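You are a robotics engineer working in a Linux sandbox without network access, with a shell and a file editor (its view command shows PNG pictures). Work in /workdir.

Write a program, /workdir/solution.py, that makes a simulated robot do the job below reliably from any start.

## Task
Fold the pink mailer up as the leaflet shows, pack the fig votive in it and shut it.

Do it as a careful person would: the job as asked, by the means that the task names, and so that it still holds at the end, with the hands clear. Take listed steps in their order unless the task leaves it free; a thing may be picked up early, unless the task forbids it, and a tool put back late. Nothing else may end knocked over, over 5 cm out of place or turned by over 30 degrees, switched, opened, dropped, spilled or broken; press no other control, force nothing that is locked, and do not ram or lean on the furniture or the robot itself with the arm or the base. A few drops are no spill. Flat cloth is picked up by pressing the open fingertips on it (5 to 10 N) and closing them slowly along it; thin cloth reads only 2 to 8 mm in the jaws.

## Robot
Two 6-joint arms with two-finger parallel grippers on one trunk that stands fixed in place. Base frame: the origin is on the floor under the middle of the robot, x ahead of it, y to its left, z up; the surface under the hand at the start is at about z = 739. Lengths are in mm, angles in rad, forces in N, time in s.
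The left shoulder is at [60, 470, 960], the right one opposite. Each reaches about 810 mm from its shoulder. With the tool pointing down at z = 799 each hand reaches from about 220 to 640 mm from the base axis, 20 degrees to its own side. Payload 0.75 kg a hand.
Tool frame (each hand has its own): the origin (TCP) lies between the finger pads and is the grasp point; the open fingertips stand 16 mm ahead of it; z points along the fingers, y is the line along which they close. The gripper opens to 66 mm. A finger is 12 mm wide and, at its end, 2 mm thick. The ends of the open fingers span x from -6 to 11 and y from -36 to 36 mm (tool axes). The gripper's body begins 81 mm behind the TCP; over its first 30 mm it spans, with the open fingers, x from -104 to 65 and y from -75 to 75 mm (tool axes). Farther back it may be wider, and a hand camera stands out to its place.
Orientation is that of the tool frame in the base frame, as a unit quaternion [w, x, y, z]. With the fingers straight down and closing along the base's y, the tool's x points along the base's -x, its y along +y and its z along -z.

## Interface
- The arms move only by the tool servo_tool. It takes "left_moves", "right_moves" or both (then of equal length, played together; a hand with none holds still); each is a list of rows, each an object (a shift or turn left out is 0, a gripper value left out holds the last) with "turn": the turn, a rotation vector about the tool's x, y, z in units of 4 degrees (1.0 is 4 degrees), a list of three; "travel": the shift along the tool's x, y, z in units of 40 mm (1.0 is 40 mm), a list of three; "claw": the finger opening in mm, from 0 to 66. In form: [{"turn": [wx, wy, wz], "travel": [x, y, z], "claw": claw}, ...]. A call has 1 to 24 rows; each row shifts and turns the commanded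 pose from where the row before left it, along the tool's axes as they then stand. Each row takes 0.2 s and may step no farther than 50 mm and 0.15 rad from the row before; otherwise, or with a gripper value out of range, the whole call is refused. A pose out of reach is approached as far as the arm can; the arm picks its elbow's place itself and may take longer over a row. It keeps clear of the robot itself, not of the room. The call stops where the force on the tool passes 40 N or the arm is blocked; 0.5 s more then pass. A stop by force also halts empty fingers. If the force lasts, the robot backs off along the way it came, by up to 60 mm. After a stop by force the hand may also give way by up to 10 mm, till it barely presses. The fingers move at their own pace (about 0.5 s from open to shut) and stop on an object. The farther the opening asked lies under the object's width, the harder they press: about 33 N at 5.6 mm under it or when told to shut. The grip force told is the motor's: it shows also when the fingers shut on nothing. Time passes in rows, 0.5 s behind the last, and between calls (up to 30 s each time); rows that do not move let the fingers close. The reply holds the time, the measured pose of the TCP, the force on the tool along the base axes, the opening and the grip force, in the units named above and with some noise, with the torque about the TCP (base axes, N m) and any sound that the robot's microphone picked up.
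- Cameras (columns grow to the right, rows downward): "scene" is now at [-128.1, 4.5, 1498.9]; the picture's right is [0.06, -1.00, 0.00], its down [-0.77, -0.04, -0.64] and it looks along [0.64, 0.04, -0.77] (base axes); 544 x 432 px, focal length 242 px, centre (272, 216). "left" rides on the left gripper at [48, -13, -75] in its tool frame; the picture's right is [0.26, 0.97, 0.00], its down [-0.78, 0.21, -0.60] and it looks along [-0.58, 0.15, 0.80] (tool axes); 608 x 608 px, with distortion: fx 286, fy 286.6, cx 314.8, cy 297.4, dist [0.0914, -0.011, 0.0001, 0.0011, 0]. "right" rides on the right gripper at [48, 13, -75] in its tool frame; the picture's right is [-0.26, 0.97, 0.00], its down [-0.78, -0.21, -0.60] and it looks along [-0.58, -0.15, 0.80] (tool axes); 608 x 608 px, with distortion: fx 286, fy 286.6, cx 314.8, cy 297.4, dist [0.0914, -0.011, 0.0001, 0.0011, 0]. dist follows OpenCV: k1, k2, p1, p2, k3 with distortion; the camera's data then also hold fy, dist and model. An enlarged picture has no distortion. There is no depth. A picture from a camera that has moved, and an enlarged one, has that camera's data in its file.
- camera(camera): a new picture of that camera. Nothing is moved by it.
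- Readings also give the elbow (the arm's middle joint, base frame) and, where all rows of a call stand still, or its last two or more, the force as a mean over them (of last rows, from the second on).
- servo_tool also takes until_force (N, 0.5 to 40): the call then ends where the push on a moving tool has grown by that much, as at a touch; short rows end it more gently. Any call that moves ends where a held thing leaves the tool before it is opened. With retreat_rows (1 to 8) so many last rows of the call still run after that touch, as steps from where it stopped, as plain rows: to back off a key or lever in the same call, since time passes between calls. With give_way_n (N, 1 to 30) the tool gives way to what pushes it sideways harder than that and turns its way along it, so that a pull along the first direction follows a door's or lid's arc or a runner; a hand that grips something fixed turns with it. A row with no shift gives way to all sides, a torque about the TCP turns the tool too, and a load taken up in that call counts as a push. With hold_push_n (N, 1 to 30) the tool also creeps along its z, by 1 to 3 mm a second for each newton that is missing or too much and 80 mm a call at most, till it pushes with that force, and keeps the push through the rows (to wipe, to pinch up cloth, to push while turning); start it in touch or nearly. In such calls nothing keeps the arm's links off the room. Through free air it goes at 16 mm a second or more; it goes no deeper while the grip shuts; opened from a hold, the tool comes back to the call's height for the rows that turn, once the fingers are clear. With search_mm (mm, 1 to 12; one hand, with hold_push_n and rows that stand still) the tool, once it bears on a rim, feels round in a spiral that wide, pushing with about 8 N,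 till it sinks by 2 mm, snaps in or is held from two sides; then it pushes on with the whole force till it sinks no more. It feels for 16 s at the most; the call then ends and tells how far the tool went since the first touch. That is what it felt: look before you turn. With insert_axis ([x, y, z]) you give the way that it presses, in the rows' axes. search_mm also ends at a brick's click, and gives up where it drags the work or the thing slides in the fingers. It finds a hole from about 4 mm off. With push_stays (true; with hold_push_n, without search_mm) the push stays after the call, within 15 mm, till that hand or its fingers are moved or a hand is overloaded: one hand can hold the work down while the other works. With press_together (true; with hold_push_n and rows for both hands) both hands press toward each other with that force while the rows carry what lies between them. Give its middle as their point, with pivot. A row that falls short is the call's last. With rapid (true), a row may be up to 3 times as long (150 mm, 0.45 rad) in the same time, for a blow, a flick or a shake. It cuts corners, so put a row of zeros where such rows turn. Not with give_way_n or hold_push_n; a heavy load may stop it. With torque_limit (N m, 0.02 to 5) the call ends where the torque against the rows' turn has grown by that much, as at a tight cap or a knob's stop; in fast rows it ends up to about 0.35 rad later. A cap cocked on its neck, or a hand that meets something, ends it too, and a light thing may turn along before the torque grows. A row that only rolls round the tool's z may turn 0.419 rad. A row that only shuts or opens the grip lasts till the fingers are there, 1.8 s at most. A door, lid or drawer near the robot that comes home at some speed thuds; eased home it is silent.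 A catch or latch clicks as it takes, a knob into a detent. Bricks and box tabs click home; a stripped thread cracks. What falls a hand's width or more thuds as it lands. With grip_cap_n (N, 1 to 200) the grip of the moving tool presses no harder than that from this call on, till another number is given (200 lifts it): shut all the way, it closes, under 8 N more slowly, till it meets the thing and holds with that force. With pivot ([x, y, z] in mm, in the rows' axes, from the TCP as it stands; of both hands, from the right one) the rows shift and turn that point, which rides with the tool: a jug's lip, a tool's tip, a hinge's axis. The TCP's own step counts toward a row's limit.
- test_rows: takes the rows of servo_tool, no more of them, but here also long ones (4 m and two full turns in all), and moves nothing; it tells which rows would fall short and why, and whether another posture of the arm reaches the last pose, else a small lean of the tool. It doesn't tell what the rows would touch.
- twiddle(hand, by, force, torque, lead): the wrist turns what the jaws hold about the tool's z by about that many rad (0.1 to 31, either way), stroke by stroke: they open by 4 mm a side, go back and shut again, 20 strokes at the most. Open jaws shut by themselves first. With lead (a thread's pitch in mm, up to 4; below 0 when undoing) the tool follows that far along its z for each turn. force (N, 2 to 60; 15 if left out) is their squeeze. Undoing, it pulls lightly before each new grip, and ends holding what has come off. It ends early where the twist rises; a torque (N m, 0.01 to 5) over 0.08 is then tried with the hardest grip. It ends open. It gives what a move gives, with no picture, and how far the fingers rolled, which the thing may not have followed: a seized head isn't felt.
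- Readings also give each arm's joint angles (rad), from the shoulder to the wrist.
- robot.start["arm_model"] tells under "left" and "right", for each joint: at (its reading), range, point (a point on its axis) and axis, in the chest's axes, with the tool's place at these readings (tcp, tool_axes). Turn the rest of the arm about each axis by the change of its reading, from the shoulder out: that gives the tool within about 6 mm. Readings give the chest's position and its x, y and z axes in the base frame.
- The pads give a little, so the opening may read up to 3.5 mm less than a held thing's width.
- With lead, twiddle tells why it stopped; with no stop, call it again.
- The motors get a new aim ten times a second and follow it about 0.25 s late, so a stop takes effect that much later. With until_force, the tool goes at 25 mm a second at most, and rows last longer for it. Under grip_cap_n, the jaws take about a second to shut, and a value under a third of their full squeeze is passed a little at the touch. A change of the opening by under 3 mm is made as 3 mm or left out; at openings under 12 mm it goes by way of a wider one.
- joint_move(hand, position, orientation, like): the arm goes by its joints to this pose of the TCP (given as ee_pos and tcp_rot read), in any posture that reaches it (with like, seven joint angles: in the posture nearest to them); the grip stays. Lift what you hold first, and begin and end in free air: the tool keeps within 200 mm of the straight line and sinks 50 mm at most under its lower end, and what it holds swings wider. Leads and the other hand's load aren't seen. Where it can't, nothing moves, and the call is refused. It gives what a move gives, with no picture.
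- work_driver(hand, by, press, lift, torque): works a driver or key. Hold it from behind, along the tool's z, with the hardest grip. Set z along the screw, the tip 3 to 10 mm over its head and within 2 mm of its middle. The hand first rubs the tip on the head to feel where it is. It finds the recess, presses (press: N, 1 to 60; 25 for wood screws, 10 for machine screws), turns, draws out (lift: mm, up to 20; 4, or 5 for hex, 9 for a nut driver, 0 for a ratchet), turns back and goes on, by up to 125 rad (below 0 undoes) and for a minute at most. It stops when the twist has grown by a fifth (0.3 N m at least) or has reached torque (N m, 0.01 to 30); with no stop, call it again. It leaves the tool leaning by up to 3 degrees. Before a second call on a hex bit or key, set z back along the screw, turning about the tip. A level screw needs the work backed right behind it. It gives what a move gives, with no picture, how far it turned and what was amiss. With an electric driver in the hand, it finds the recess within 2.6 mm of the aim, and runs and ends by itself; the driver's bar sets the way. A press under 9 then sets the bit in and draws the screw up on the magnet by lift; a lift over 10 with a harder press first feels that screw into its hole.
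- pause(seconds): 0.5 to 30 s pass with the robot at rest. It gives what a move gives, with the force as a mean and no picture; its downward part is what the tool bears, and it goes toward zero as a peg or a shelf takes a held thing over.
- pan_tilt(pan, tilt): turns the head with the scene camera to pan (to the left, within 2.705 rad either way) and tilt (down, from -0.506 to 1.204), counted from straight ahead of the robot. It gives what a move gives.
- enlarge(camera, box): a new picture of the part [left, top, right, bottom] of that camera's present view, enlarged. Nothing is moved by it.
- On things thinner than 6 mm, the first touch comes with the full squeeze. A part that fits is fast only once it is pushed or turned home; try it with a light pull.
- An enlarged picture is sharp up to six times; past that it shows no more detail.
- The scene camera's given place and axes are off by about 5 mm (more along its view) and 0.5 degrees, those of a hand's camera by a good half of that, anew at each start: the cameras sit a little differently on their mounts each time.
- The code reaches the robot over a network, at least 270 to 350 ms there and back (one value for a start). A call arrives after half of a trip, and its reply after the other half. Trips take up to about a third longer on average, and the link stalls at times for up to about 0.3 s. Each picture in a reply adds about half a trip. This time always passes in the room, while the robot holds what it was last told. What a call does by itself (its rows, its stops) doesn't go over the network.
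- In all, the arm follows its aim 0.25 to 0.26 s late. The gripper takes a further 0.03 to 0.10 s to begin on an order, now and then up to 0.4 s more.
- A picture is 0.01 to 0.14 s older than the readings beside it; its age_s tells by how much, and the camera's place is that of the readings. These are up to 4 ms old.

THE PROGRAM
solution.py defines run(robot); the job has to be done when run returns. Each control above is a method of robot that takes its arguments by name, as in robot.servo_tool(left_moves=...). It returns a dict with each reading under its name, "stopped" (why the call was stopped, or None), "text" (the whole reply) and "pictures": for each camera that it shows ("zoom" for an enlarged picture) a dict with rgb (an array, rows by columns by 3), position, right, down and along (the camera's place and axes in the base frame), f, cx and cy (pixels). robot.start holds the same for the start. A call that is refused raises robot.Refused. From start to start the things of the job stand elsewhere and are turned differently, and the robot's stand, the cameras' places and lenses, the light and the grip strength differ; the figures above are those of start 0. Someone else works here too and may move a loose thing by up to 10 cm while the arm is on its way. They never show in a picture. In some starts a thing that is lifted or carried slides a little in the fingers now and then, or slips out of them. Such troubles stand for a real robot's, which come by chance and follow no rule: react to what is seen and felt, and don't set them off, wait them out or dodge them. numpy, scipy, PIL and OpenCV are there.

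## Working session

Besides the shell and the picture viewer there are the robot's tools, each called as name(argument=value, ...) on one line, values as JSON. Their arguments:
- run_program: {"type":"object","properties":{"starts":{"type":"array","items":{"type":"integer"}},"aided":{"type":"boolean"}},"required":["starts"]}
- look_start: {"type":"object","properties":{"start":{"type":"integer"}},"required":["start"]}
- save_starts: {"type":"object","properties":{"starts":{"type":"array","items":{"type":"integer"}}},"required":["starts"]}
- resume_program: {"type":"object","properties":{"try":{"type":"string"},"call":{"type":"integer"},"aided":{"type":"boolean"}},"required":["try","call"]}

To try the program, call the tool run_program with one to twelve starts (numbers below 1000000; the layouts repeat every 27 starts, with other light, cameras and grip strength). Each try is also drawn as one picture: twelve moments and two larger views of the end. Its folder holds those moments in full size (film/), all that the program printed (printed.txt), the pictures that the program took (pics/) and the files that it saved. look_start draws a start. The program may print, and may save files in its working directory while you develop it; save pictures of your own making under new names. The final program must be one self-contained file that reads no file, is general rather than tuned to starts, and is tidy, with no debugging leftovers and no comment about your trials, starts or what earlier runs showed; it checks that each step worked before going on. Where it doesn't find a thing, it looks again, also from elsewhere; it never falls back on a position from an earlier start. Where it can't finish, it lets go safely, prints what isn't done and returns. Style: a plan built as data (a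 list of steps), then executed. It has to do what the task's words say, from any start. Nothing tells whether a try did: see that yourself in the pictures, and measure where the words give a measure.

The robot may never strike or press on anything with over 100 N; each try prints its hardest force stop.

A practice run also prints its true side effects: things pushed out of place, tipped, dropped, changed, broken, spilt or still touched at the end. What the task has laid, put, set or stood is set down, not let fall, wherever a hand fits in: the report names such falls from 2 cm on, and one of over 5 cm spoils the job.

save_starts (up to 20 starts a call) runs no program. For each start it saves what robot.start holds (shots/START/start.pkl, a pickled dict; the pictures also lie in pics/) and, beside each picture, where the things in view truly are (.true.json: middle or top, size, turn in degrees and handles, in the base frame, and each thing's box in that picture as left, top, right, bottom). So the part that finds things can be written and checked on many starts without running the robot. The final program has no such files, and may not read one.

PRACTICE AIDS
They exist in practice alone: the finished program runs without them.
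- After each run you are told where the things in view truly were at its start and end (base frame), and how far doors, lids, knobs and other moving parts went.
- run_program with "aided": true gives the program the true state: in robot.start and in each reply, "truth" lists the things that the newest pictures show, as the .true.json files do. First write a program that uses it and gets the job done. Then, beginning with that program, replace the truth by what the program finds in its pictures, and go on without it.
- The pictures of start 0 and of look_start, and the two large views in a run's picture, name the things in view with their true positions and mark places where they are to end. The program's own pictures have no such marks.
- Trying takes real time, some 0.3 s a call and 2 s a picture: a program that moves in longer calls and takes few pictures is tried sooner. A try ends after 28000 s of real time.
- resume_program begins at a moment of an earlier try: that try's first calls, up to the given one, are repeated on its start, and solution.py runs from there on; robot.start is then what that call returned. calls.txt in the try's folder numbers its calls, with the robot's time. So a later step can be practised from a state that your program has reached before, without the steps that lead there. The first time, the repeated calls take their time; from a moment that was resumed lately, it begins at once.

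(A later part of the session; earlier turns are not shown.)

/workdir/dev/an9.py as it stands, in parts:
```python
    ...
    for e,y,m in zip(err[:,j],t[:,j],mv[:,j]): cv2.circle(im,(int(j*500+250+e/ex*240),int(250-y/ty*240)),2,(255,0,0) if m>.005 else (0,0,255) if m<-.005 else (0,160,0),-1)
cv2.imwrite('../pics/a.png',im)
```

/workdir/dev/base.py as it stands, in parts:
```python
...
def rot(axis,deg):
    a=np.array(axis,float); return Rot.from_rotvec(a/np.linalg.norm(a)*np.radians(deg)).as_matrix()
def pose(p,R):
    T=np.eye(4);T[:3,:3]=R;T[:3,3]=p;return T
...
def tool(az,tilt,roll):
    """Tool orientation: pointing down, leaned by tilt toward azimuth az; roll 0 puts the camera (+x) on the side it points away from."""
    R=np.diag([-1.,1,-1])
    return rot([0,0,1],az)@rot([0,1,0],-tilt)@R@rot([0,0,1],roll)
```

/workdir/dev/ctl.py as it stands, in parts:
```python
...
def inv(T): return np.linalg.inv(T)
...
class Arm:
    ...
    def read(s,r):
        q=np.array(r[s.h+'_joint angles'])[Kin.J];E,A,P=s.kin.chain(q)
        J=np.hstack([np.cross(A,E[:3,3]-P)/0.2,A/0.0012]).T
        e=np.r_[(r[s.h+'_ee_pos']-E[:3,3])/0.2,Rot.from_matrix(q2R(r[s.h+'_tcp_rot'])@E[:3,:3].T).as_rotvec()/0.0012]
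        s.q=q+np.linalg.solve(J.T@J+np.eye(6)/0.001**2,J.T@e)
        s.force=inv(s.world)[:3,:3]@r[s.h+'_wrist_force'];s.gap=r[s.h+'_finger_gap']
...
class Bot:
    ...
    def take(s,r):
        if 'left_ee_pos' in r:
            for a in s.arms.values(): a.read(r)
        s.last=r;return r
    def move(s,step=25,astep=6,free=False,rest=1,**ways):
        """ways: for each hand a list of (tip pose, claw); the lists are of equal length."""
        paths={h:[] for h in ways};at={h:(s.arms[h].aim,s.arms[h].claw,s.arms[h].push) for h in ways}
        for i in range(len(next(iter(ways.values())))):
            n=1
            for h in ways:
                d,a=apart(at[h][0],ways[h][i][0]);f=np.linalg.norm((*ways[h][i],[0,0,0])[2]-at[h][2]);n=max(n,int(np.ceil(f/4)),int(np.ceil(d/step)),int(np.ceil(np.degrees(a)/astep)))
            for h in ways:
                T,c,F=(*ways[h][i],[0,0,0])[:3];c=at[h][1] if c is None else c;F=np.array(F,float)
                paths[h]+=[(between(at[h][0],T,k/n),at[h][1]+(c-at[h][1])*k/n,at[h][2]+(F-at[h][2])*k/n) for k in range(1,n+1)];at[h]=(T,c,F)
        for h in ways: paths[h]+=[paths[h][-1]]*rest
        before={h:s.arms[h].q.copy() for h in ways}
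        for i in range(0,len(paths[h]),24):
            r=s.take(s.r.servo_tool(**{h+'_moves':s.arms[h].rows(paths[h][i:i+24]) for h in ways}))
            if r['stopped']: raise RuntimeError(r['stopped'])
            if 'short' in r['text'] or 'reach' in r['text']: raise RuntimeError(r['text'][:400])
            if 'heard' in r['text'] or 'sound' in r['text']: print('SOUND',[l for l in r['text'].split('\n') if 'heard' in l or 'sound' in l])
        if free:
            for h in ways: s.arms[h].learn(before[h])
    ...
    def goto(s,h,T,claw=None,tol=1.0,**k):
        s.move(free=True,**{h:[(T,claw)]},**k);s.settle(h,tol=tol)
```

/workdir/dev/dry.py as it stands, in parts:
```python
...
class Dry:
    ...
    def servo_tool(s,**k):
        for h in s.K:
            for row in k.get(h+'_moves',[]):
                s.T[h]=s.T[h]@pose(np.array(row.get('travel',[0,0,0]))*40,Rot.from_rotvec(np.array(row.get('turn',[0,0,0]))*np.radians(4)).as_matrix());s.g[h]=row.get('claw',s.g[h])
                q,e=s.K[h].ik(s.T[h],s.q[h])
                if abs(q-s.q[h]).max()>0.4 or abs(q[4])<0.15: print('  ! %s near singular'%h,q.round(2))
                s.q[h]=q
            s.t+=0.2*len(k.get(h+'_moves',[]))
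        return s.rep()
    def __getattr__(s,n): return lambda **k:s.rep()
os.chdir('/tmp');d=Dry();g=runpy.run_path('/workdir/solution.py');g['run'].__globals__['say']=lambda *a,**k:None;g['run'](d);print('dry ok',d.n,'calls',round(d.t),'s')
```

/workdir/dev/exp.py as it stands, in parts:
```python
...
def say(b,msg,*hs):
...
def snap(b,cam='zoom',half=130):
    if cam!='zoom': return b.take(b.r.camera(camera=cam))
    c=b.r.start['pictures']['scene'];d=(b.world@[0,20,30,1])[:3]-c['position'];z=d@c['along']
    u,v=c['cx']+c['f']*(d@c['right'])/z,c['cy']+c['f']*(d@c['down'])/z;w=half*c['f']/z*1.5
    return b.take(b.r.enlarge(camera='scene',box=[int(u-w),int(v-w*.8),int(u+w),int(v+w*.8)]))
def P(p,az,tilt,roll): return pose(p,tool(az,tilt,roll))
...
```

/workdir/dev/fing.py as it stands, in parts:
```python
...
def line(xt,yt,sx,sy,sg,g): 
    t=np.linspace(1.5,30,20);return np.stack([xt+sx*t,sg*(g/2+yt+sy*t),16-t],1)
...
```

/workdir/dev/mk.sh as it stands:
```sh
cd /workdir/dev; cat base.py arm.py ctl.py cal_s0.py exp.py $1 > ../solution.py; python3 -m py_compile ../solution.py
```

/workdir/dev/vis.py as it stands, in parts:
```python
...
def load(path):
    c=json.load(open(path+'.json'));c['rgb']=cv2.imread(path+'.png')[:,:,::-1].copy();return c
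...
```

View /workdir/pics/a.png

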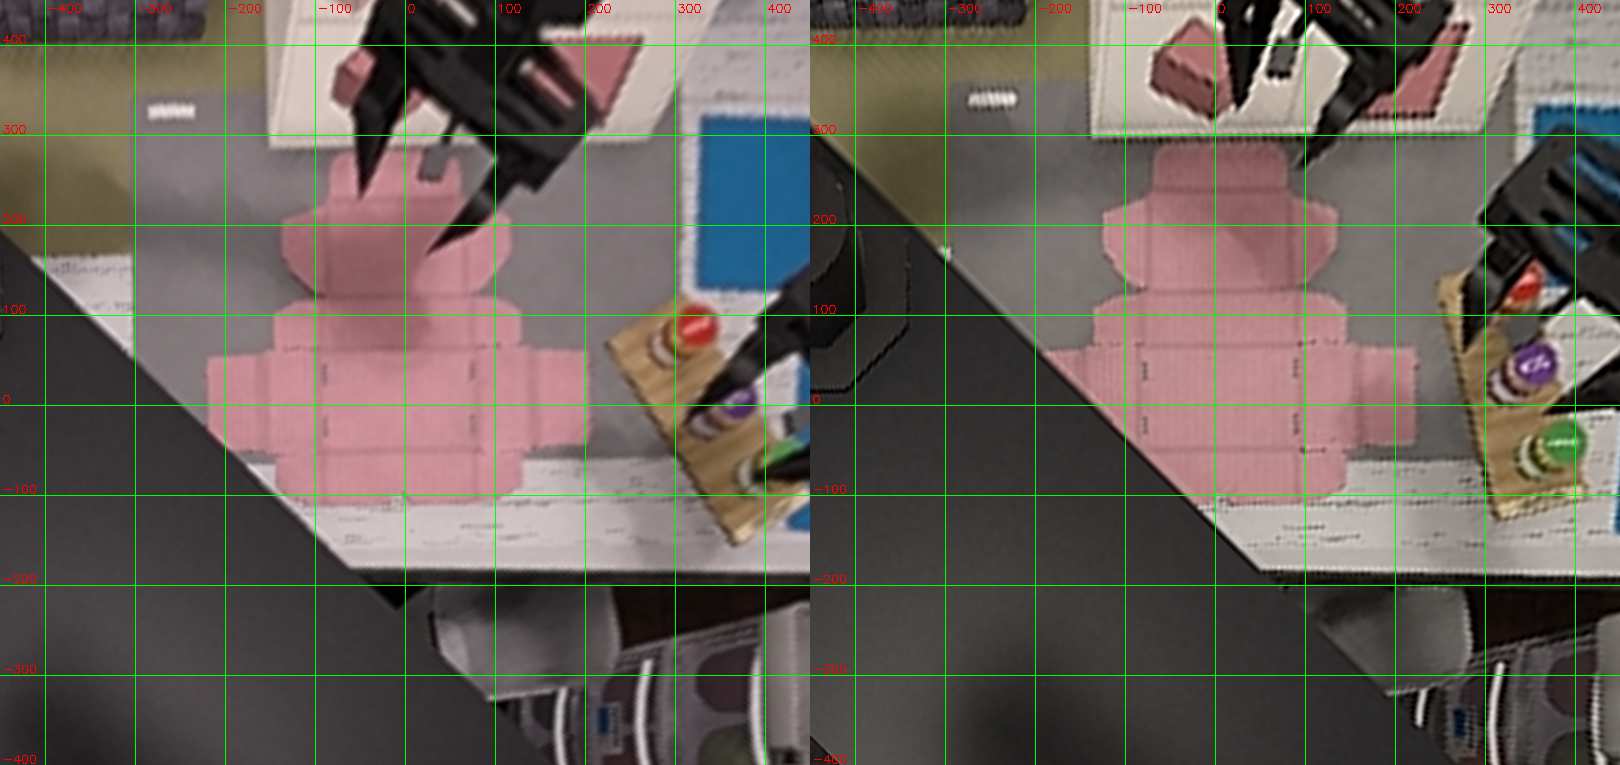

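```bash
cd /workdir/dev; cat >> exp.py <<'E'
def At(p,R,pt=(0,0,0)): return pose(np.array(p)-R@np.array(pt,float),R)
def boxpose(b):
    T={t['name']:np.array(t['centre']) for t in b.last['truth']};c=(inv(b.world)@np.r_[T['pink mailer'],1])[:3]
    y=[t['yaw'] for t in b.last['truth'] if t['name']=='pink mailer'][0]
    return pose([c[0],c[1],0],rot([0,0,1],y+45))
E
cat > e9.py <<'E'
def go(b):
    H=lambda z,u=-40,v=0:P([u,v,z],-10,20,0)
    S=lambda z,v=-30:P([0,v,z],90,22,0)
    b.move(right=[(S(120,-60),66)],left=[(H(120,-120),0)],free=True)
    b.goto('left',H(60,-100,20));b.goto('left',H(80,-120,0));b.goto('right',S(60,-80));b.goto('right',S(80));b.goto('right',S(15))
    b.move(right=[(S(4),66,[0,0,-6])],step=3);say(b,'press','right')
    for v in(-50,-80,-125):
        b.move(right=[(S(4,v),66,[0,-3,-6])],step=8);say(b,'drag','right')
    b.move(right=[(S(4,-125),66),(S(60,-135),0)]);say(b,'off')
    B=boxpose(b)
    if B[1,3]>-80: return
    R=tool(90,45,0)
    def arc(a,r=45,d=2,T=0):
        c,s=np.cos(np.radians(a)),np.sin(np.radians(a));return (B@At([30,-56.5-r*c-d*s,1.5+r*s-d*c],R,[-4.8,0,0]),0,[0,T*s,T*c])
    b.goto('right',arc(20,90)[0]);b.goto('left',B@H(15,-45,10));b.move(left=[(B@H(4.5,-45,10),0,[0,0,-14])],step=3);say(b,'hold','left')
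    b.goto('right',arc(-8,80)[0]);b.goto('right',arc(-10,48)[0]);snap(b,'right')
    back=-5
    for a in [10,20,30,45,60,90,110,130]:
        b.move(right=[arc(k,48) for k in list(range(back,a,10))+[a]],step=5);say(b,'arc %d'%a,'right')
        back=max(-5,a-60)
        b.move(right=[arc(k,48) for k in list(range(a,back,-10))+[back]],step=8);say(b,' back')
    snap(b)
    for i in range(3): b.take(b.r.pause(seconds=20));say(b,' wait')
E
sh mk.sh e9.py; cat >> dry.py <<'E'
E
python3 - <<'E'
s=open('/workdir/dev/dry.py').read()
s=s.replace("g['run'].__globals__['say']=lambda *a,**k:None;","G=g['run'].__globals__;G['say']=lambda *a,**k:None;G['boxpose']=lambda b:pose([0,float(sys.argv[1]) if sys.argv[1:] else 0,0],np.eye(3));")
open('/workdir/dev/dry.py','w').write(s)
E
python3 dry.py -93 | uniq | tail -5
```

```text
  ! right near singular [ 1.19  0.36  2.15 -1.25  0.2   1.52]
  ! right near singular [ 1.21  0.35  2.29 -2.06  0.25  2.36]
  ! right near singular [ 1.24  0.4   2.41 -2.45  0.41  2.78]
ERR right hand cannot reach [  30. -232.  -15.] (4.8)
dry ok 31 calls 24 s
```

```bash
cd /workdir/dev; python3 - <<'E'
s=open('e9.py').read()
s=s.replace("R=tool(90,45,0)","R=tool(90,15,90)").replace("R,[-4.8,0,0]),0,","R,[0,-25*np.sign(R[2,1]),0]),50,").replace("(S(60,-135),0)","(S(60,-135),50)")
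s=s.replace("r=45,d=2,T=0):","r=45,d=1.5,T=0):").replace("arc(20,90)","arc(25,80)").replace("b.goto('right',arc(-8,80)[0]);b.goto('right',arc(-10,48)[0])","b.goto('right',arc(-12,72)[0]);b.goto('right',arc(-14,60)[0])")
s=s.replace("    back=-5\n","    back=-10\n").replace("max(-5,a-60)","max(-10,a-60)").replace("arc(k,48)","arc(k,np.interp(k,[-10,0,20,45],[56,54,50,46]))")
open('e9.py','w').write(s)
E
sh mk.sh e9.py;python3 dry.py -93 | uniq | tail -5
```

```text
dry ok 59 calls 70 s
```

run_program(starts=[0], aided=true)

```text
start 0: the program crashed; ended at 30 s after 19 calls; force stops 0; side effects: none; picture: runs/020_start0/film.png
truly, at the start (base frame, mm): pink mailer middle [392.0, 53.0, 742.0], turned -45.0 degrees; fig votive middle [608.0, -151.0, 768.0], turned 139.0 degrees; pink mailer inside top [395.0, 56.0, 744.0], turned -45.0 degrees; pink mailer left back ear middle [375.0, 191.0, 743.0], turned to -0.0 degrees (shut 90.0, open 0.0); pink mailer left lid wing middle [444.0, 244.0, 743.0], turned to 0.0 degrees (shut 90.0, open 0.0); pink mailer left outer wall middle [309.0, 137.0, 742.0], turned to -0.0 degrees (shut 90.0, open 0.0); pink mailer left wall top middle [286.0, 160.0, 742.0], turned to -0.0 degrees (shut 90.0, open 0.0); pink mailer back wall middle [453.0, 114.0, 743.0], turned to 0.2 degrees (shut 90.0, open 0.0); pink mailer left inner wall middle [263.0, 183.0, 742.0], turned to -0.0 degrees (shut 90.0, open 0.0); grey silicone mat middle [482.0, 125.0, 741.0], turned -135.0 degrees; pink mailer lid middle [513.0, 174.0, 743.0], turned to 0.1 degrees (shut 90.0, open 0.0); pink mailer right front ear middle [410.0, -84.0, 742.0], turned to 0.0 degrees (shut 90.0, open 0.0); pink mailer front wall middle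 [332.0, -7.0, 742.0], turned to 0.0 degrees (shut 90.0, open 0.0); pink mailer left front ear middle [255.0, 71.0, 742.0], turned to 0.0 degrees (shut 90.0, open 0.0); pink mailer tuck flap middle [570.0, 231.0, 744.0], turned to -0.0 degrees (shut 90.0, open 0.0); pink mailer right outer wall middle [476.0, -30.0, 742.0], turned to -0.0 degrees (shut 90.0, open 0.0)
truly, at the end (base frame, mm): pink mailer middle [351.0, 8.0, 742.0], turned -50.0 degrees; fig votive middle [608.0, -151.0, 768.0], turned 139.0 degrees; pink mailer inside top [354.0, 10.0, 744.0], turned -50.0 degrees; pink mailer front wall middle [285.0, -47.0, 742.0], turned to -1.1 degrees (shut 90.0, open 0.0); pink mailer left back ear middle [345.0, 146.0, 742.0], turned to 0.0 degrees (shut 90.0, open 0.0); pink mailer left outer wall middle [275.0, 98.0, 742.0], turned to 0.0 degrees (shut 90.0, open 0.0); pink mailer left wall top middle [253.0, 123.0, 742.0], turned to 0.0 degrees (shut 90.0, open 0.0); pink mailer left inner wall middle [233.0, 148.0, 743.0], turned to -0.0 degrees (shut 90.0, open 0.0); pink mailer right front ear middle [357.0, -131.0, 742.0], turned to 0.1 degrees (shut 90.0, open 0.0); pink mailer left front ear middle [215.0, 37.0, 742.0], turned to 0.1 degrees (shut 90.0, open 0.0); pink mailer left lid wing middle [418.0, 194.0, 743.0], turned to 0.1 degrees (shut 90.0, open 0.0); pink mailer right outer wall middle [427.0, -82.0, 742.0], turned to 0.1 degrees (shut 90.0, open 0.0); pink mailer back wall middle [417.0, 64.0, 742.0], turned to 0.2 degrees (shut 90.0, open 0.0); pink mailer right wall top middle [448.0, -107.0, 742.0], turned to -0.0 degrees (shut 90.0, open 0.0); pink mailer lid middle [481.0, 118.0, 743.0], turned to 0.2 degrees (shut 90.0, open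 0.0); grey silicone mat middle [482.0, 125.0, 741.0], turned -135.0 degrees
truly, parts that move: pink mailer left back ear turns from 90 (shut) to 0 (open) degrees: -0 at the start, -0 to -0 on the way, 0 at the end; pink mailer left lid wing turns from 90 (shut) to 0 (open) degrees: 0 at the start, 0 to 0.1 on the way, 0.1 at the end; pink mailer left outer wall turns from 90 (shut) to 0 (open) degrees: -0 at the start, -0 to 0.1 on the way, 0 at the end; pink mailer left wall top turns from 90 (shut) to 0 (open) degrees: -0 at the start, -0 to -0 on the way, 0 at the end; pink mailer back wall turns from 90 (shut) to 0 (open) degrees: 0.2 at the start, 0.2 to 0.4 on the way, 0.2 at the end; pink mailer left inner wall turns from 90 (shut) to 0 (open) degrees: -0 at the start, -0 to -0 on the way, -0 at the end; pink mailer lid turns from 90 (shut) to 0 (open) degrees: 0.1 at the start, 0.1 to 0.2 on the way, 0.2 at the end; pink mailer right front ear turns from 90 (shut) to 0 (open) degrees: 0 at the start, 0 to 0.1 on the way, 0.1 at the end
press box [0, 1, 1] 0/0 | r [-0.5, -31.8, 5.2] e[-0.5, -1.8, 1.2] F[3, -8, 8]
drag box [0, -6, 1] 0/0 | r [-2.8, -53.9, 5.8] e[-2.8, -3.9, 1.8] F[0, 8, 9]
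drag box [0, -33, 1] -2/0 | r [-3.1, -84.5, 6.0] e[-3.1, -4.5, 2.0] F[-2, 7, 7]
drag box [4, -62, 1] -5/0 f=-1 | r [-1.7, -128.6, 6.7] e[-1.7, -3.6, 2.7] F[0, 6, 8]
off box [3, -61, 1] -5/0 f=-1 
Traceback (most recent call last):
  File "solution.py", line 176, in run
    go(b)
    ~~^^^
  File "solution.py", line 217, in go
    B=boxpose(b)
  File "solution.py", line 205, in boxpose
    T={t['name']:np.array(t['centre']) for t in b.last['truth']};c=(inv(b.world)@np.r_[T['pink mailer'],1])[:3]
                          ~^^^^^^^^^^
KeyError: 'centre'
```

```bash
cd /workdir/dev; python3 - <<'E'
s=open('exp.py').read()
s=s.replace("for t in b.last['truth']};c=","for t in b.last['truth'] if 'centre' in t};c=")
open('exp.py','w').write(s)
s=open('e9.py').read()
i=s.index("    b.move(right=[(S(4),66");j=s.index("    B=boxpose(b)\n")
s=s[:i]+'''    for k in range(4):
        v=boxpose(b)[1,3]
        if v<-88: break
        b.goto('right',S(15,v+10));b.move(right=[(S(4,v+10),66,[0,0,-4])],step=3)
        e=max(v-60,-105-10)
        b.move(right=[(S(4,e),66,[0,-2,-4])],step=6)
        b.move(right=[(S(4,e),66),(S(20,e),66)]);say(b,'off')
    b.move(right=[(S(60,-135),50)])
'''+s[j:]
open('e9.py','w').write(s)
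E
sh mk.sh e9.py;python3 dry.py -93 | uniq | tail -5
```

```text
dry ok 55 calls 66 s
```

run_program(starts=[0], aided=true)

```text
start 0: the program ran to its end; ended at 68 s after 41 calls; force stops 0; side effects: none; picture: runs/021_start0/film.png
truly, at the start (base frame, mm): pink mailer middle [392.0, 53.0, 742.0], turned -45.0 degrees; fig votive middle [608.0, -151.0, 768.0], turned 139.0 degrees; pink mailer inside top [395.0, 56.0, 744.0], turned -45.0 degrees; pink mailer left back ear middle [375.0, 191.0, 743.0], turned to -0.0 degrees (shut 90.0, open 0.0); pink mailer left lid wing middle [444.0, 244.0, 743.0], turned to 0.0 degrees (shut 90.0, open 0.0); pink mailer left outer wall middle [309.0, 137.0, 742.0], turned to -0.0 degrees (shut 90.0, open 0.0); pink mailer left wall top middle [286.0, 160.0, 742.0], turned to -0.0 degrees (shut 90.0, open 0.0); pink mailer back wall middle [453.0, 114.0, 743.0], turned to 0.2 degrees (shut 90.0, open 0.0); pink mailer left inner wall middle [263.0, 183.0, 742.0], turned to -0.0 degrees (shut 90.0, open 0.0); grey silicone mat middle [482.0, 125.0, 741.0], turned -135.0 degrees; pink mailer lid middle [513.0, 174.0, 743.0], turned to 0.1 degrees (shut 90.0, open 0.0); pink mailer right front ear middle [410.0, -84.0, 742.0], turned to 0.0 degrees (shut 90.0, open 0.0); pink mailer front wall middle [332.0, -7.0, 742.0], turned to 0.0 degrees (shut 90.0, open 0.0); pink mailer left front ear middle [255.0, 71.0, 742.0], turned to 0.0 degrees (shut 90.0, open 0.0); pink mailer tuck flap middle [570.0, 231.0, 744.0], turned to -0.0 degrees (shut 90.0, open 0.0); pink mailer right outer wall middle [476.0, -30.0, 742.0], turned to -0.0 degrees (shut 90.0, open 0.0)
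truly, at the end (base frame, mm): pink mailer middle [339.0, 1.0, 742.0], turned -46.0 degrees; fig votive middle [608.0, -151.0, 768.0], turned 139.0 degrees; pink mailer inside top [342.0, 3.0, 744.0], turned -46.0 degrees; pink mailer front wall middle [277.0, -58.0, 742.0], turned to 0.1 degrees (shut 90.0, open 0.0); pink mailer left back ear middle [325.0, 139.0, 742.0], turned to 0.0 degrees (shut 90.0, open 0.0); pink mailer left outer wall middle [258.0, 86.0, 742.0], turned to 0.0 degrees (shut 90.0, open 0.0); pink mailer left wall top middle [235.0, 110.0, 742.0], turned to 0.0 degrees (shut 90.0, open 0.0); pink mailer right front ear middle [354.0, -137.0, 742.0], turned to 0.0 degrees (shut 90.0, open 0.0); pink mailer left inner wall middle [213.0, 133.0, 742.0], turned to 0.0 degrees (shut 90.0, open 0.0); pink mailer left front ear middle [202.0, 22.0, 742.0], turned to 0.0 degrees (shut 90.0, open 0.0); pink mailer left lid wing middle [395.0, 190.0, 743.0], turned to 0.0 degrees (shut 90.0, open 0.0); pink mailer right outer wall middle [421.0, -85.0, 742.0], turned to 0.0 degrees (shut 90.0, open 0.0); pink mailer back wall middle [402.0, 60.0, 742.0], turned to 0.1 degrees (shut 90.0, open 0.0); pink mailer right wall top middle [443.0, -109.0, 742.0], turned to -0.0 degrees (shut 90.0, open 0.0); pink mailer lid middle [463.0, 118.0, 743.0], turned to 0.4 degrees (shut 90.0, open 0.0); grey silicone mat middle [482.0, 125.0, 741.0], turned -135.0 degrees
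truly, parts that move: pink mailer left back ear turns from 90 (shut) to 0 (open) degrees: -0 at the start, -0 to -0 on the way, 0 at the end; pink mailer left lid wing turns from 90 (shut) to 0 (open) degrees: 0 at the start, 0 to 0 on the way, 0 at the end; pink mailer left outer wall turns from 90 (shut) to 0 (open) degrees: -0 at the start, -0 to 0.1 on the way, 0 at the end; pink mailer left wall top turns from 90 (shut) to 0 (open) degrees: -0 at the start, -0 to -0 on the way, 0 at the end; pink mailer back wall turns from 90 (shut) to 0 (open) degrees: 0.2 at the start, 0.1 to 0.5 on the way, 0.1 at the end; pink mailer left inner wall turns from 90 (shut) to 0 (open) degrees: -0 at the start, -0 to -0 on the way, 0 at the end; pink mailer lid turns from 90 (shut) to 0 (open) degrees: 0.1 at the start, 0 to 0.4 on the way, 0.4 at the end; pink mailer right front ear turns from 90 (shut) to 0 (open) degrees: 0 at the start, 0 to 0 on the way, 0 at the end
off box [0, -20, 1] 0/0 
off box [1, -37, 1] -1/0 
off box [-1, -57, 1] -1/0 
off box [-1, -74, 1] -1/0
```

```bash
cd /workdir/dev; sed -i 's/for k in range(4):/for k in range(9):/; s/e=max(v-60,-105-10)/e=v-60/; s/(S(20,e),66)\]);say(b,.off.)/(S(20,e),66)])/' e9.py; sh mk.sh e9.py;python3 dry.py -93 | uniq | tail -5
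```

```text
dry ok 55 calls 66 s
```

run_program(starts=[0], aided=true)

```text
start 0: the program ran to its end; ended at 88 s after 51 calls; force stops 0; side effects: vt mailer is still touched; picture: runs/022_start0/film.png
truly, at the start (base frame, mm): pink mailer middle [392.0, 53.0, 742.0], turned -45.0 degrees; fig votive middle [608.0, -151.0, 768.0], turned 139.0 degrees; pink mailer inside top [395.0, 56.0, 744.0], turned -45.0 degrees; pink mailer left back ear middle [375.0, 191.0, 743.0], turned to -0.0 degrees (shut 90.0, open 0.0); pink mailer left lid wing middle [444.0, 244.0, 743.0], turned to 0.0 degrees (shut 90.0, open 0.0); pink mailer left outer wall middle [309.0, 137.0, 742.0], turned to -0.0 degrees (shut 90.0, open 0.0); pink mailer left wall top middle [286.0, 160.0, 742.0], turned to -0.0 degrees (shut 90.0, open 0.0); pink mailer back wall middle [453.0, 114.0, 743.0], turned to 0.2 degrees (shut 90.0, open 0.0); pink mailer left inner wall middle [263.0, 183.0, 742.0], turned to -0.0 degrees (shut 90.0, open 0.0); grey silicone mat middle [482.0, 125.0, 741.0], turned -135.0 degrees; pink mailer lid middle [513.0, 174.0, 743.0], turned to 0.1 degrees (shut 90.0, open 0.0); pink mailer right front ear middle [410.0, -84.0, 742.0], turned to 0.0 degrees (shut 90.0, open 0.0); pink mailer front wall middle [332.0, -7.0, 742.0], turned to 0.0 degrees (shut 90.0, open 0.0); pink mailer left front ear middle [255.0, 71.0, 742.0], turned to 0.0 degrees (shut 90.0, open 0.0); pink mailer tuck flap middle [570.0, 231.0, 744.0], turned to -0.0 degrees (shut 90.0, open 0.0); pink mailer right outer wall middle [476.0, -30.0, 742.0], turned to -0.0 degrees (shut 90.0, open 0.0)
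truly, at the end (base frame, mm): pink mailer middle [316.0, -22.0, 742.0], turned -50.0 degrees; fig votive middle [608.0, -151.0, 768.0], turned 139.0 degrees; pink mailer inside top [319.0, -20.0, 744.0], turned -50.0 degrees; pink mailer front wall middle [250.0, -78.0, 743.0], turned to 1.0 degrees (shut 90.0, open 0.0); pink mailer left outer wall middle [239.0, 68.0, 742.0], turned to 0.0 degrees (shut 90.0, open 0.0); pink mailer back wall middle [381.0, 34.0, 742.0], turned to 0.1 degrees (shut 90.0, open 0.0); pink mailer right front ear middle [322.0, -161.0, 743.0], turned to 0.1 degrees (shut 90.0, open 0.0); pink mailer left back ear middle [309.0, 116.0, 742.0], turned to 0.0 degrees (shut 90.0, open 0.0); pink mailer left wall top middle [218.0, 93.0, 742.0], turned to -0.0 degrees (shut 90.0, open 0.0); pink mailer left front ear middle [180.0, 7.0, 743.0], turned to 0.0 degrees (shut 90.0, open 0.0); pink mailer left inner wall middle [197.0, 118.0, 742.0], turned to -0.0 degrees (shut 90.0, open 0.0); pink mailer right outer wall middle [392.0, -112.0, 742.0], turned to 0.0 degrees (shut 90.0, open 0.0); pink mailer right wall top middle [413.0, -137.0, 742.0], turned to -0.0 degrees (shut 90.0, open 0.0); pink mailer lid middle [446.0, 88.0, 743.0], turned to 0.3 degrees (shut 90.0, open 0.0); pink mailer left lid wing middle [383.0, 164.0, 743.0], turned to 0.0 degrees (shut 90.0, open 0.0); pink mailer right back ear middle [451.0, -51.0, 742.0], turned to 0.0 degrees (shut 90.0, open 0.0)
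truly, parts that move: pink mailer left back ear turns from 90 (shut) to 0 (open) degrees: -0 at the start, -0 to -0 on the way, 0 at the end; pink mailer left lid wing turns from 90 (shut) to 0 (open) degrees: 0 at the start, 0 to 0 on the way, 0 at the end; pink mailer left outer wall turns from 90 (shut) to 0 (open) degrees: -0 at the start, -0 to 0.1 on the way, 0 at the end; pink mailer left wall top turns from 90 (shut) to 0 (open) degrees: -0 at the start, -0 to -0 on the way, -0 at the end; pink mailer back wall turns from 90 (shut) to 0 (open) degrees: 0.2 at the start, -1.2 to 0.5 on the way, 0.1 at the end; pink mailer left inner wall turns from 90 (shut) to 0 (open) degrees: -0 at the start, -0 to -0 on the way, -0 at the end; pink mailer lid turns from 90 (shut) to 0 (open) degrees: 0.1 at the start, -0.2 to 0.4 on the way, 0.3 at the end; pink mailer right front ear turns from 90 (shut) to 0 (open) degrees: 0 at the start, 0 to 0.1 on the way, 0.1 at the end
hold box [-1, -107, 1] -5/0 | l [-47.9, -92.2, 5.1] e[-3.3, 0.7, 0.6] F[4, -1, 14]
ERR t: 87.4
left_ee_pos: [288.6, 14.5, 764.0]
left_tcp_rot: [0.158, 0.477, 0.859, -0.093]
left_wrist_force: [0.5, 1.2, 22.1]
left_torque: [0.44, 0.16, -0.03]
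left_finger_gap: 0.0
left_grasp_force: 24.9
left_joint angles: [1.115, 0.644, 0.0, 1.721, -0.066, 0.412, 0.157]
left_elbow: [160.1, 264.9, 1163.9]
right_ee_pos: [251.1, -109.7, 789.8]
right_tcp_rot: [0.069, 0.39, 0.907, 0.143]
right_wrist_force:
```

```bash
cd /workdir/dev; python3 - <<'E'
import pickle,numpy as np
L=pickle.load(open('../runs/022_start0/log.pkl','rb'))
print(L[-1][2]['text'][400:]);print(L[-2][2]['text'][400:])
E
```

```text
[-1.6, -1.5, 3.7]
right_torque: [-0.17, 0.02, -0.08]
right_finger_gap: 50.2
right_grasp_force: 0.0
right_joint angles: [1.147, 0.38, 0.0, 2.103, -0.353, 0.389, 2.269]
right_elbow: [128.0, -318.1, 1217.0]
right hand out of reach, approached as far as the arm can: row 1 (row 1: the arm would meet the robot's body; short by 21.0 mm and 0.017 rad)
right joints allow a turn about the tool's z of: [0.175, -2.967]
chest position: [0.0, 0.3, 960.0]
chest axes: [[1.0, 0.0, 0.0002], [0.0, 1.0, -0.0001], [-0.0002, 0.0001, 1.0]]
head pan, tilt: [0.058, 0.878]
[1.7, 4.8, -4.2]
right_torque: [-0.05, 0.02, 0.05]
right_finger_gap: 50.2
right_grasp_force: 0.0
right_joint angles: [1.152, 0.367, 0.0, 2.101, -0.34, 0.419, 2.253]
right_elbow: [127.0, -321.0, 1219.1]
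left joints allow a turn about the tool's z of: [1.396, -2.793]
chest position: [0.0, 0.2, 960.0]
chest axes: [[1.0, 0.0, 0.0002], [0.0, 1.0, 0.0], [-0.0002, 0.0, 1.0]]
head pan, tilt: [0.058, 0.878]
```

View /workdir/runs/022_start0/film/11_88s.png

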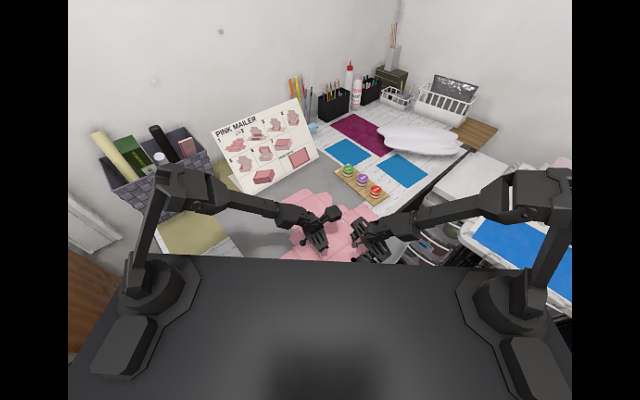

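```bash
cd /workdir/dev; cat > e10.py <<'E'
def go(b):
    import re
    rng=np.random.default_rng(1);out=[]
    b.move(left=[(P([-150,150,200],-10,15,0),66)],right=[(P([250,-150,200],90,15,0),66)])
    def row(A,B):
        D=inv(A)@B;return {'travel':(D[:3,3]/40).tolist(),'turn':(Rot.from_matrix(D[:3,:3]).as_rotvec()/np.radians(4)).tolist()}
    for i in range(260):
        h=['left','right'][i%2];s=1-2*(i%2);a=b.arms[h]
        y=s*rng.uniform(20,260);z=rng.uniform(755,850)
        R=rot([0,0,1],-s*rng.uniform(-40,130))@rot([0,1,0],-rng.uniform(0,22))@rot([0,0,1],rng.uniform(-180,180))
        R0=tool(-s*50+rng.uniform(-130,130),0,0);zz=R@[0,0,-1.];R=Rot.from_rotvec(np.cross([0,0,-1],zz)).as_matrix()@R0
        A=pose([360,y,z],R);B=pose([120,y,z],R)
        try: r=b.r.test_rows(**{h+'_moves':[row(a.cmd,A),row(A,B)]})
        except Exception as e: print(e);continue
        out.append((h,A,r['text']))
        if i<3: print(r['text'])
    pickle.dump(out,open('body.pkl','wb'))
E
sh mk.sh e10.py
```

```text
(no output)
```

run_program(starts=[0])

```text
start 0: the program ran to its end; ended at 80 s after 261 calls; force stops 0; side effects: none; picture: runs/023_start0/film.png
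truly, at the start (base frame, mm): pink mailer middle [392.0, 53.0, 742.0], turned -45.0 degrees; fig votive middle [608.0, -151.0, 768.0], turned 139.0 degrees; pink mailer inside top [395.0, 56.0, 744.0], turned -45.0 degrees; pink mailer left back ear middle [375.0, 191.0, 743.0], turned to -0.0 degrees (shut 90.0, open 0.0); pink mailer left lid wing middle [444.0, 244.0, 743.0], turned to 0.0 degrees (shut 90.0, open 0.0); pink mailer left outer wall middle [309.0, 137.0, 742.0], turned to -0.0 degrees (shut 90.0, open 0.0); pink mailer left wall top middle [286.0, 160.0, 742.0], turned to -0.0 degrees (shut 90.0, open 0.0); pink mailer back wall middle [453.0, 114.0, 743.0], turned to 0.2 degrees (shut 90.0, open 0.0); pink mailer left inner wall middle [263.0, 183.0, 742.0], turned to -0.0 degrees (shut 90.0, open 0.0); grey silicone mat middle [482.0, 125.0, 741.0], turned -135.0 degrees; pink mailer lid middle [513.0, 174.0, 743.0], turned to 0.1 degrees (shut 90.0, open 0.0); pink mailer right front ear middle [410.0, -84.0, 742.0], turned to 0.0 degrees (shut 90.0, open 0.0); pink mailer front wall middle [332.0, -7.0, 742.0], turned to 0.0 degrees (shut 90.0, open 0.0); pink mailer left front ear middle [255.0, 71.0, 742.0], turned to 0.0 degrees (shut 90.0, open 0.0); pink mailer tuck flap middle [570.0, 231.0, 744.0], turned to -0.0 degrees (shut 90.0, open 0.0); pink mailer right outer wall middle [476.0, -30.0, 742.0], turned to -0.0 degrees (shut 90.0, open 0.0)
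truly, at the end (base frame, mm): pink mailer middle [392.0, 53.0, 742.0], turned -45.0 degrees; fig votive middle [608.0, -151.0, 768.0], turned 139.0 degrees; pink mailer inside top [395.0, 56.0, 744.0], turned -45.0 degrees; rose votive middle [538.0, -203.0, 767.0], turned 126.0 degrees; pink mailer left lid wing middle [444.0, 244.0, 743.0], turned to 0.0 degrees (shut 90.0, open 0.0); pink mailer left back ear middle [375.0, 191.0, 743.0], turned to -0.0 degrees (shut 90.0, open 0.0); pink mailer right front ear middle [410.0, -84.0, 742.0], turned to 0.0 degrees (shut 90.0, open 0.0); pink mailer right inner wall middle [522.0, -76.0, 742.0], turned to -0.0 degrees (shut 90.0, open 0.0); votive board middle [609.0, -145.0, 746.0], turned 131.0 degrees; pink mailer left wall top middle [286.0, 160.0, 742.0], turned to -0.0 degrees (shut 90.0, open 0.0); pink mailer left inner wall middle [263.0, 183.0, 742.0], turned to -0.0 degrees (shut 90.0, open 0.0); pink mailer lid middle [513.0, 174.0, 743.0], turned to 0.1 degrees (shut 90.0, open 0.0); pink mailer left outer wall middle [309.0, 137.0, 742.0], turned to -0.0 degrees (shut 90.0, open 0.0); pink mailer right wall top middle [499.0, -54.0, 742.0], turned to -0.0 degrees (shut 90.0, open 0.0); pink mailer back wall middle [453.0, 114.0, 743.0], turned to 0.2 degrees (shut 90.0, open 0.0); grey silicone mat middle [482.0, 125.0, 741.0], turned -135.0 degrees
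truly, parts that move: pink mailer left back ear turns from 90 (shut) to 0 (open) degrees: -0 at the start, -0 to -0 on the way, -0 at the end; pink mailer left lid wing turns from 90 (shut) to 0 (open) degrees: 0 at the start, 0 to 0 on the way, 0 at the end; pink mailer left outer wall turns from 90 (shut) to 0 (open) degrees: -0 at the start, -0 to -0 on the way, -0 at the end; pink mailer left wall top turns from 90 (shut) to 0 (open) degrees: -0 at the start, -0 to -0 on the way, -0 at the end; pink mailer back wall turns from 90 (shut) to 0 (open) degrees: 0.2 at the start, 0.2 to 0.2 on the way, 0.2 at the end; pink mailer left inner wall turns from 90 (shut) to 0 (open) degrees: -0 at the start, -0 to -0 on the way, -0 at the end; pink mailer lid turns from 90 (shut) to 0 (open) degrees: 0.1 at the start, 0.1 to 0.1 on the way, 0.1 at the end; pink mailer right front ear turns from 90 (shut) to 0 (open) degrees: 0 at the start, 0 to 0 on the way, 0 at the end
left hand would fall short: row 2 (row 2: the arm would meet the robot's body; short by 96.0 mm and 0.0 rad; no clear posture reaches the last pose from here)
right hand would fall short: row 2 (row 2: the arm would meet the robot's body; short by 114.0 mm and 0.0 rad; no clear posture reaches the last pose from here)
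left hand would fall short: row 2 (row 2: the arm would meet the robot's body; short by 102.0 mm and 0.0 rad; no clear posture reaches the last pose from here)
```

```bash
cd /workdir/dev; cat > body.py <<'E'
import pickle,re,numpy as np,collections
from armlib import *
from scipy.optimize import least_squares
np.set_printoptions(suppress=True,linewidth=200)
D=pickle.load(open('../runs/023_start0/body.pkl','rb'))
print(collections.Counter(re.sub(r'[\d.]+ (mm|rad)','',t)[10:130] for h,A,t in D).most_common(6))
S=[(h,A,120+float(m.group(1))) for h,A,t in D for m in [re.search(r"short: row 2 \(row 2: the arm would meet the robot's body; short by ([\d.]+)",t)] if m]
X=np.array([s[2] for s in S]);R=np.array([s[1][:3,:3] for s in S]);z=np.array([s[1][2,3] for s in S]);y=np.array([s[1][1,3] for s in S]);print(len(S),X.min(),X.max(),np.unique(X)[:12])
im=np.full((500,1500,3),255,np.uint8)
az=np.degrees(np.arctan2(R[:,0,1],R[:,0,0]))
r=X-R[:,0,2]*110
for k,(v,lo,hi) in enumerate([(R[:,0,2],-.4,.4),(az,-180,180),(z,750,850)]):
    for a,b,s in zip(v,X if k==0 else r,S): cv2.circle(im,(int(k*500+10+(a-lo)/(hi-lo)*470),int(480-(b-130)*3)),3,(255,0,0) if s[0]=='left' else (0,0,255),-1)
for b in range(140,290,20): cv2.putText(im,str(b),(0,int(480-(b-130)*3)),0,.4,(0,0,0));cv2.line(im,(25,480-(b-130)*3),(1500,480-(b-130)*3),(200,200,200))
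cv2.imwrite('../pics/a.png',im)
E
python3 body.py
```

```text
[(" would fall short: row 2 (row 2: the arm would meet the robot's body; short by  and ; no clear posture reaches the last ", 130), ("would fall short: row 2 (row 2: the arm would meet the robot's body; short by  and ; no clear posture reaches the last p", 129), ("would fall short: row 2 (row 2: the arm would meet the robot's body; short by  and ; another posture of the arm reaches ", 1)]
260 132.0 302.0 [132. 160. 180. 184. 186. 187. 189. 190. 191. 192. 193. 197.]
```

View /workdir/pics/a.png

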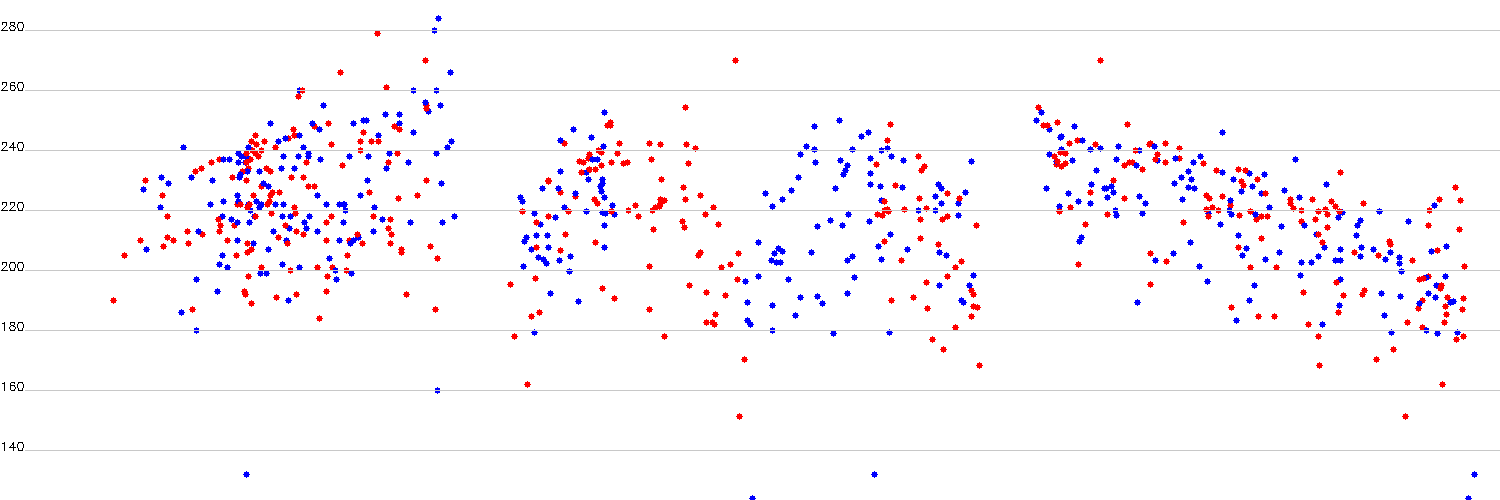

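```bash
cd /workdir/dev; cat >> body.py <<'E'
sg=np.array([1 if s[0]=='left' else -1 for s in S])
def pts(x):
    P=[[0,35,10,x[2]],[0,-35,10,x[2]],[x[3],x[4],x[5],x[6]],[x[3],-x[4],x[5],x[6]],[x[7],x[8],x[9],x[10]],[x[11],x[12],x[13],x[14]],[x[11],-x[12],x[13],x[14]],[0,0,-130,x[15]],[0,0,-200,x[15]]]
    P=np.array(P,float);P=np.vstack([P,(P[:2]+P[2:4])/2,(P[4:5]+P[7:8])/2]);return P
def lim(x):
    P=pts(x);Q=np.tile(P[None,:,:3],(len(S),1,1));Q[:,:,1]*=sg[:,None]
    W=np.einsum('nij,nkj->nki',R,Q);dz=np.maximum(W[...,2]+z[:,None]-x[1],0);r=P[:,3]
    L=x[0]+np.sqrt(np.maximum(r*r-dz*dz,1e-6))-W[...,0]-3*np.maximum(dz-r,0)
    return L.max(1),L.argmax(1)
best=None;rng=np.random.default_rng(0)
for t in range(30):
    x0=np.array([160,850,10,0,60,-88,20,50,-13,-85,25,-80,10,-100,25,45.])+rng.normal(0,1,16)*np.r_[8,25,np.ones(14)*6]
    r=least_squares(lambda x:np.r_[lim(x)[0]-X,(x-x0)*.02],x0,loss='cauchy',f_scale=2)
    if best is None or r.cost<best.cost: best=r
print(best.x.round(),np.percentile(abs(lim(best.x)[0]-X),[50,75,90,97]),np.bincount(lim(best.x)[1]))
E
python3 body.py | tail -2
```

```text
260 132.0 302.0 [132. 160. 180. 184. 186. 187. 189. 190. 191. 192. 193. 197.]
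[121. 801.  66.   6.  39. -41.  83.   9. -34. -93. 103. -28.  64. -38.  54.  22.] [ 1.82935272  3.20164908  5.66773882 15.9426082 ] [ 6 28 53 41 36  1 37  0  0 28 30]
```

```bash
cd /workdir/dev; python3 - <<'E'
s=open('e9.py').read()
s=s.replace("if v<-88: break","if v<-86: break").replace("e=v-60","e=v-60 if v>-66 else v-30")
s=s.replace("At([30,-56.5","At([72,-56.5").replace("R=tool(90,15,90)","R=tool(90,12,90)").replace("B@H(15,-45,10)","B@H(15,-20,25)").replace("B@H(4.5,-45,10)","B@H(4.5,-20,25)")
open('e9.py','w').write(s)
s=open('ctl.py').read()
s=s.replace("if 'short' in r['text'] or 'reach' in r['text']: raise RuntimeError(r['text'][:400])","if 'out of reach' in r['text']: raise RuntimeError([l for l in r['text'].split('\\n') if 'out of reach' in l])")
open('ctl.py','w').write(s)
E
cat >> arm.py <<'E'
BALLS=np.array([[0,35,10,66],[0,-35,10,66],[6,39,-41,83],[6,-39,-41,83],[9,-34,-93,103],[-28,64,-38,54],[-28,-64,-38,54],[3,37,-15,74],[3,-37,-15,74],[4,-17,-111,62.]])
def trunk_gap(T,h):
    """How far the hand is from the place where the robot stops it in front of its trunk."""
    W=BALLS[:,:3]*[1,1 if h=='left' else -1,1]@T[:3,:3].T+T[:3,3]
    return (np.hypot(np.maximum(W[:,0]-121,0),np.maximum(W[:,2]-801,0))-BALLS[:,3]).min()
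E
cat base.py arm.py > armlib.py; python3 - <<'E'
s=open('/workdir/dev/dry.py').read()
s=s.replace("                s.q[h]=q\n","                s.q[h]=q\n                if trunk_gap(s.T[h],h)<5: print('  ! %s trunk'%h,round(trunk_gap(s.T[h],h),-1))\n")
open('/workdir/dev/dry.py','w').write(s)
E
sh mk.sh e9.py;python3 dry.py -93 | uniq | tail -5
```

```text
dry ok 55 calls 66 s
```

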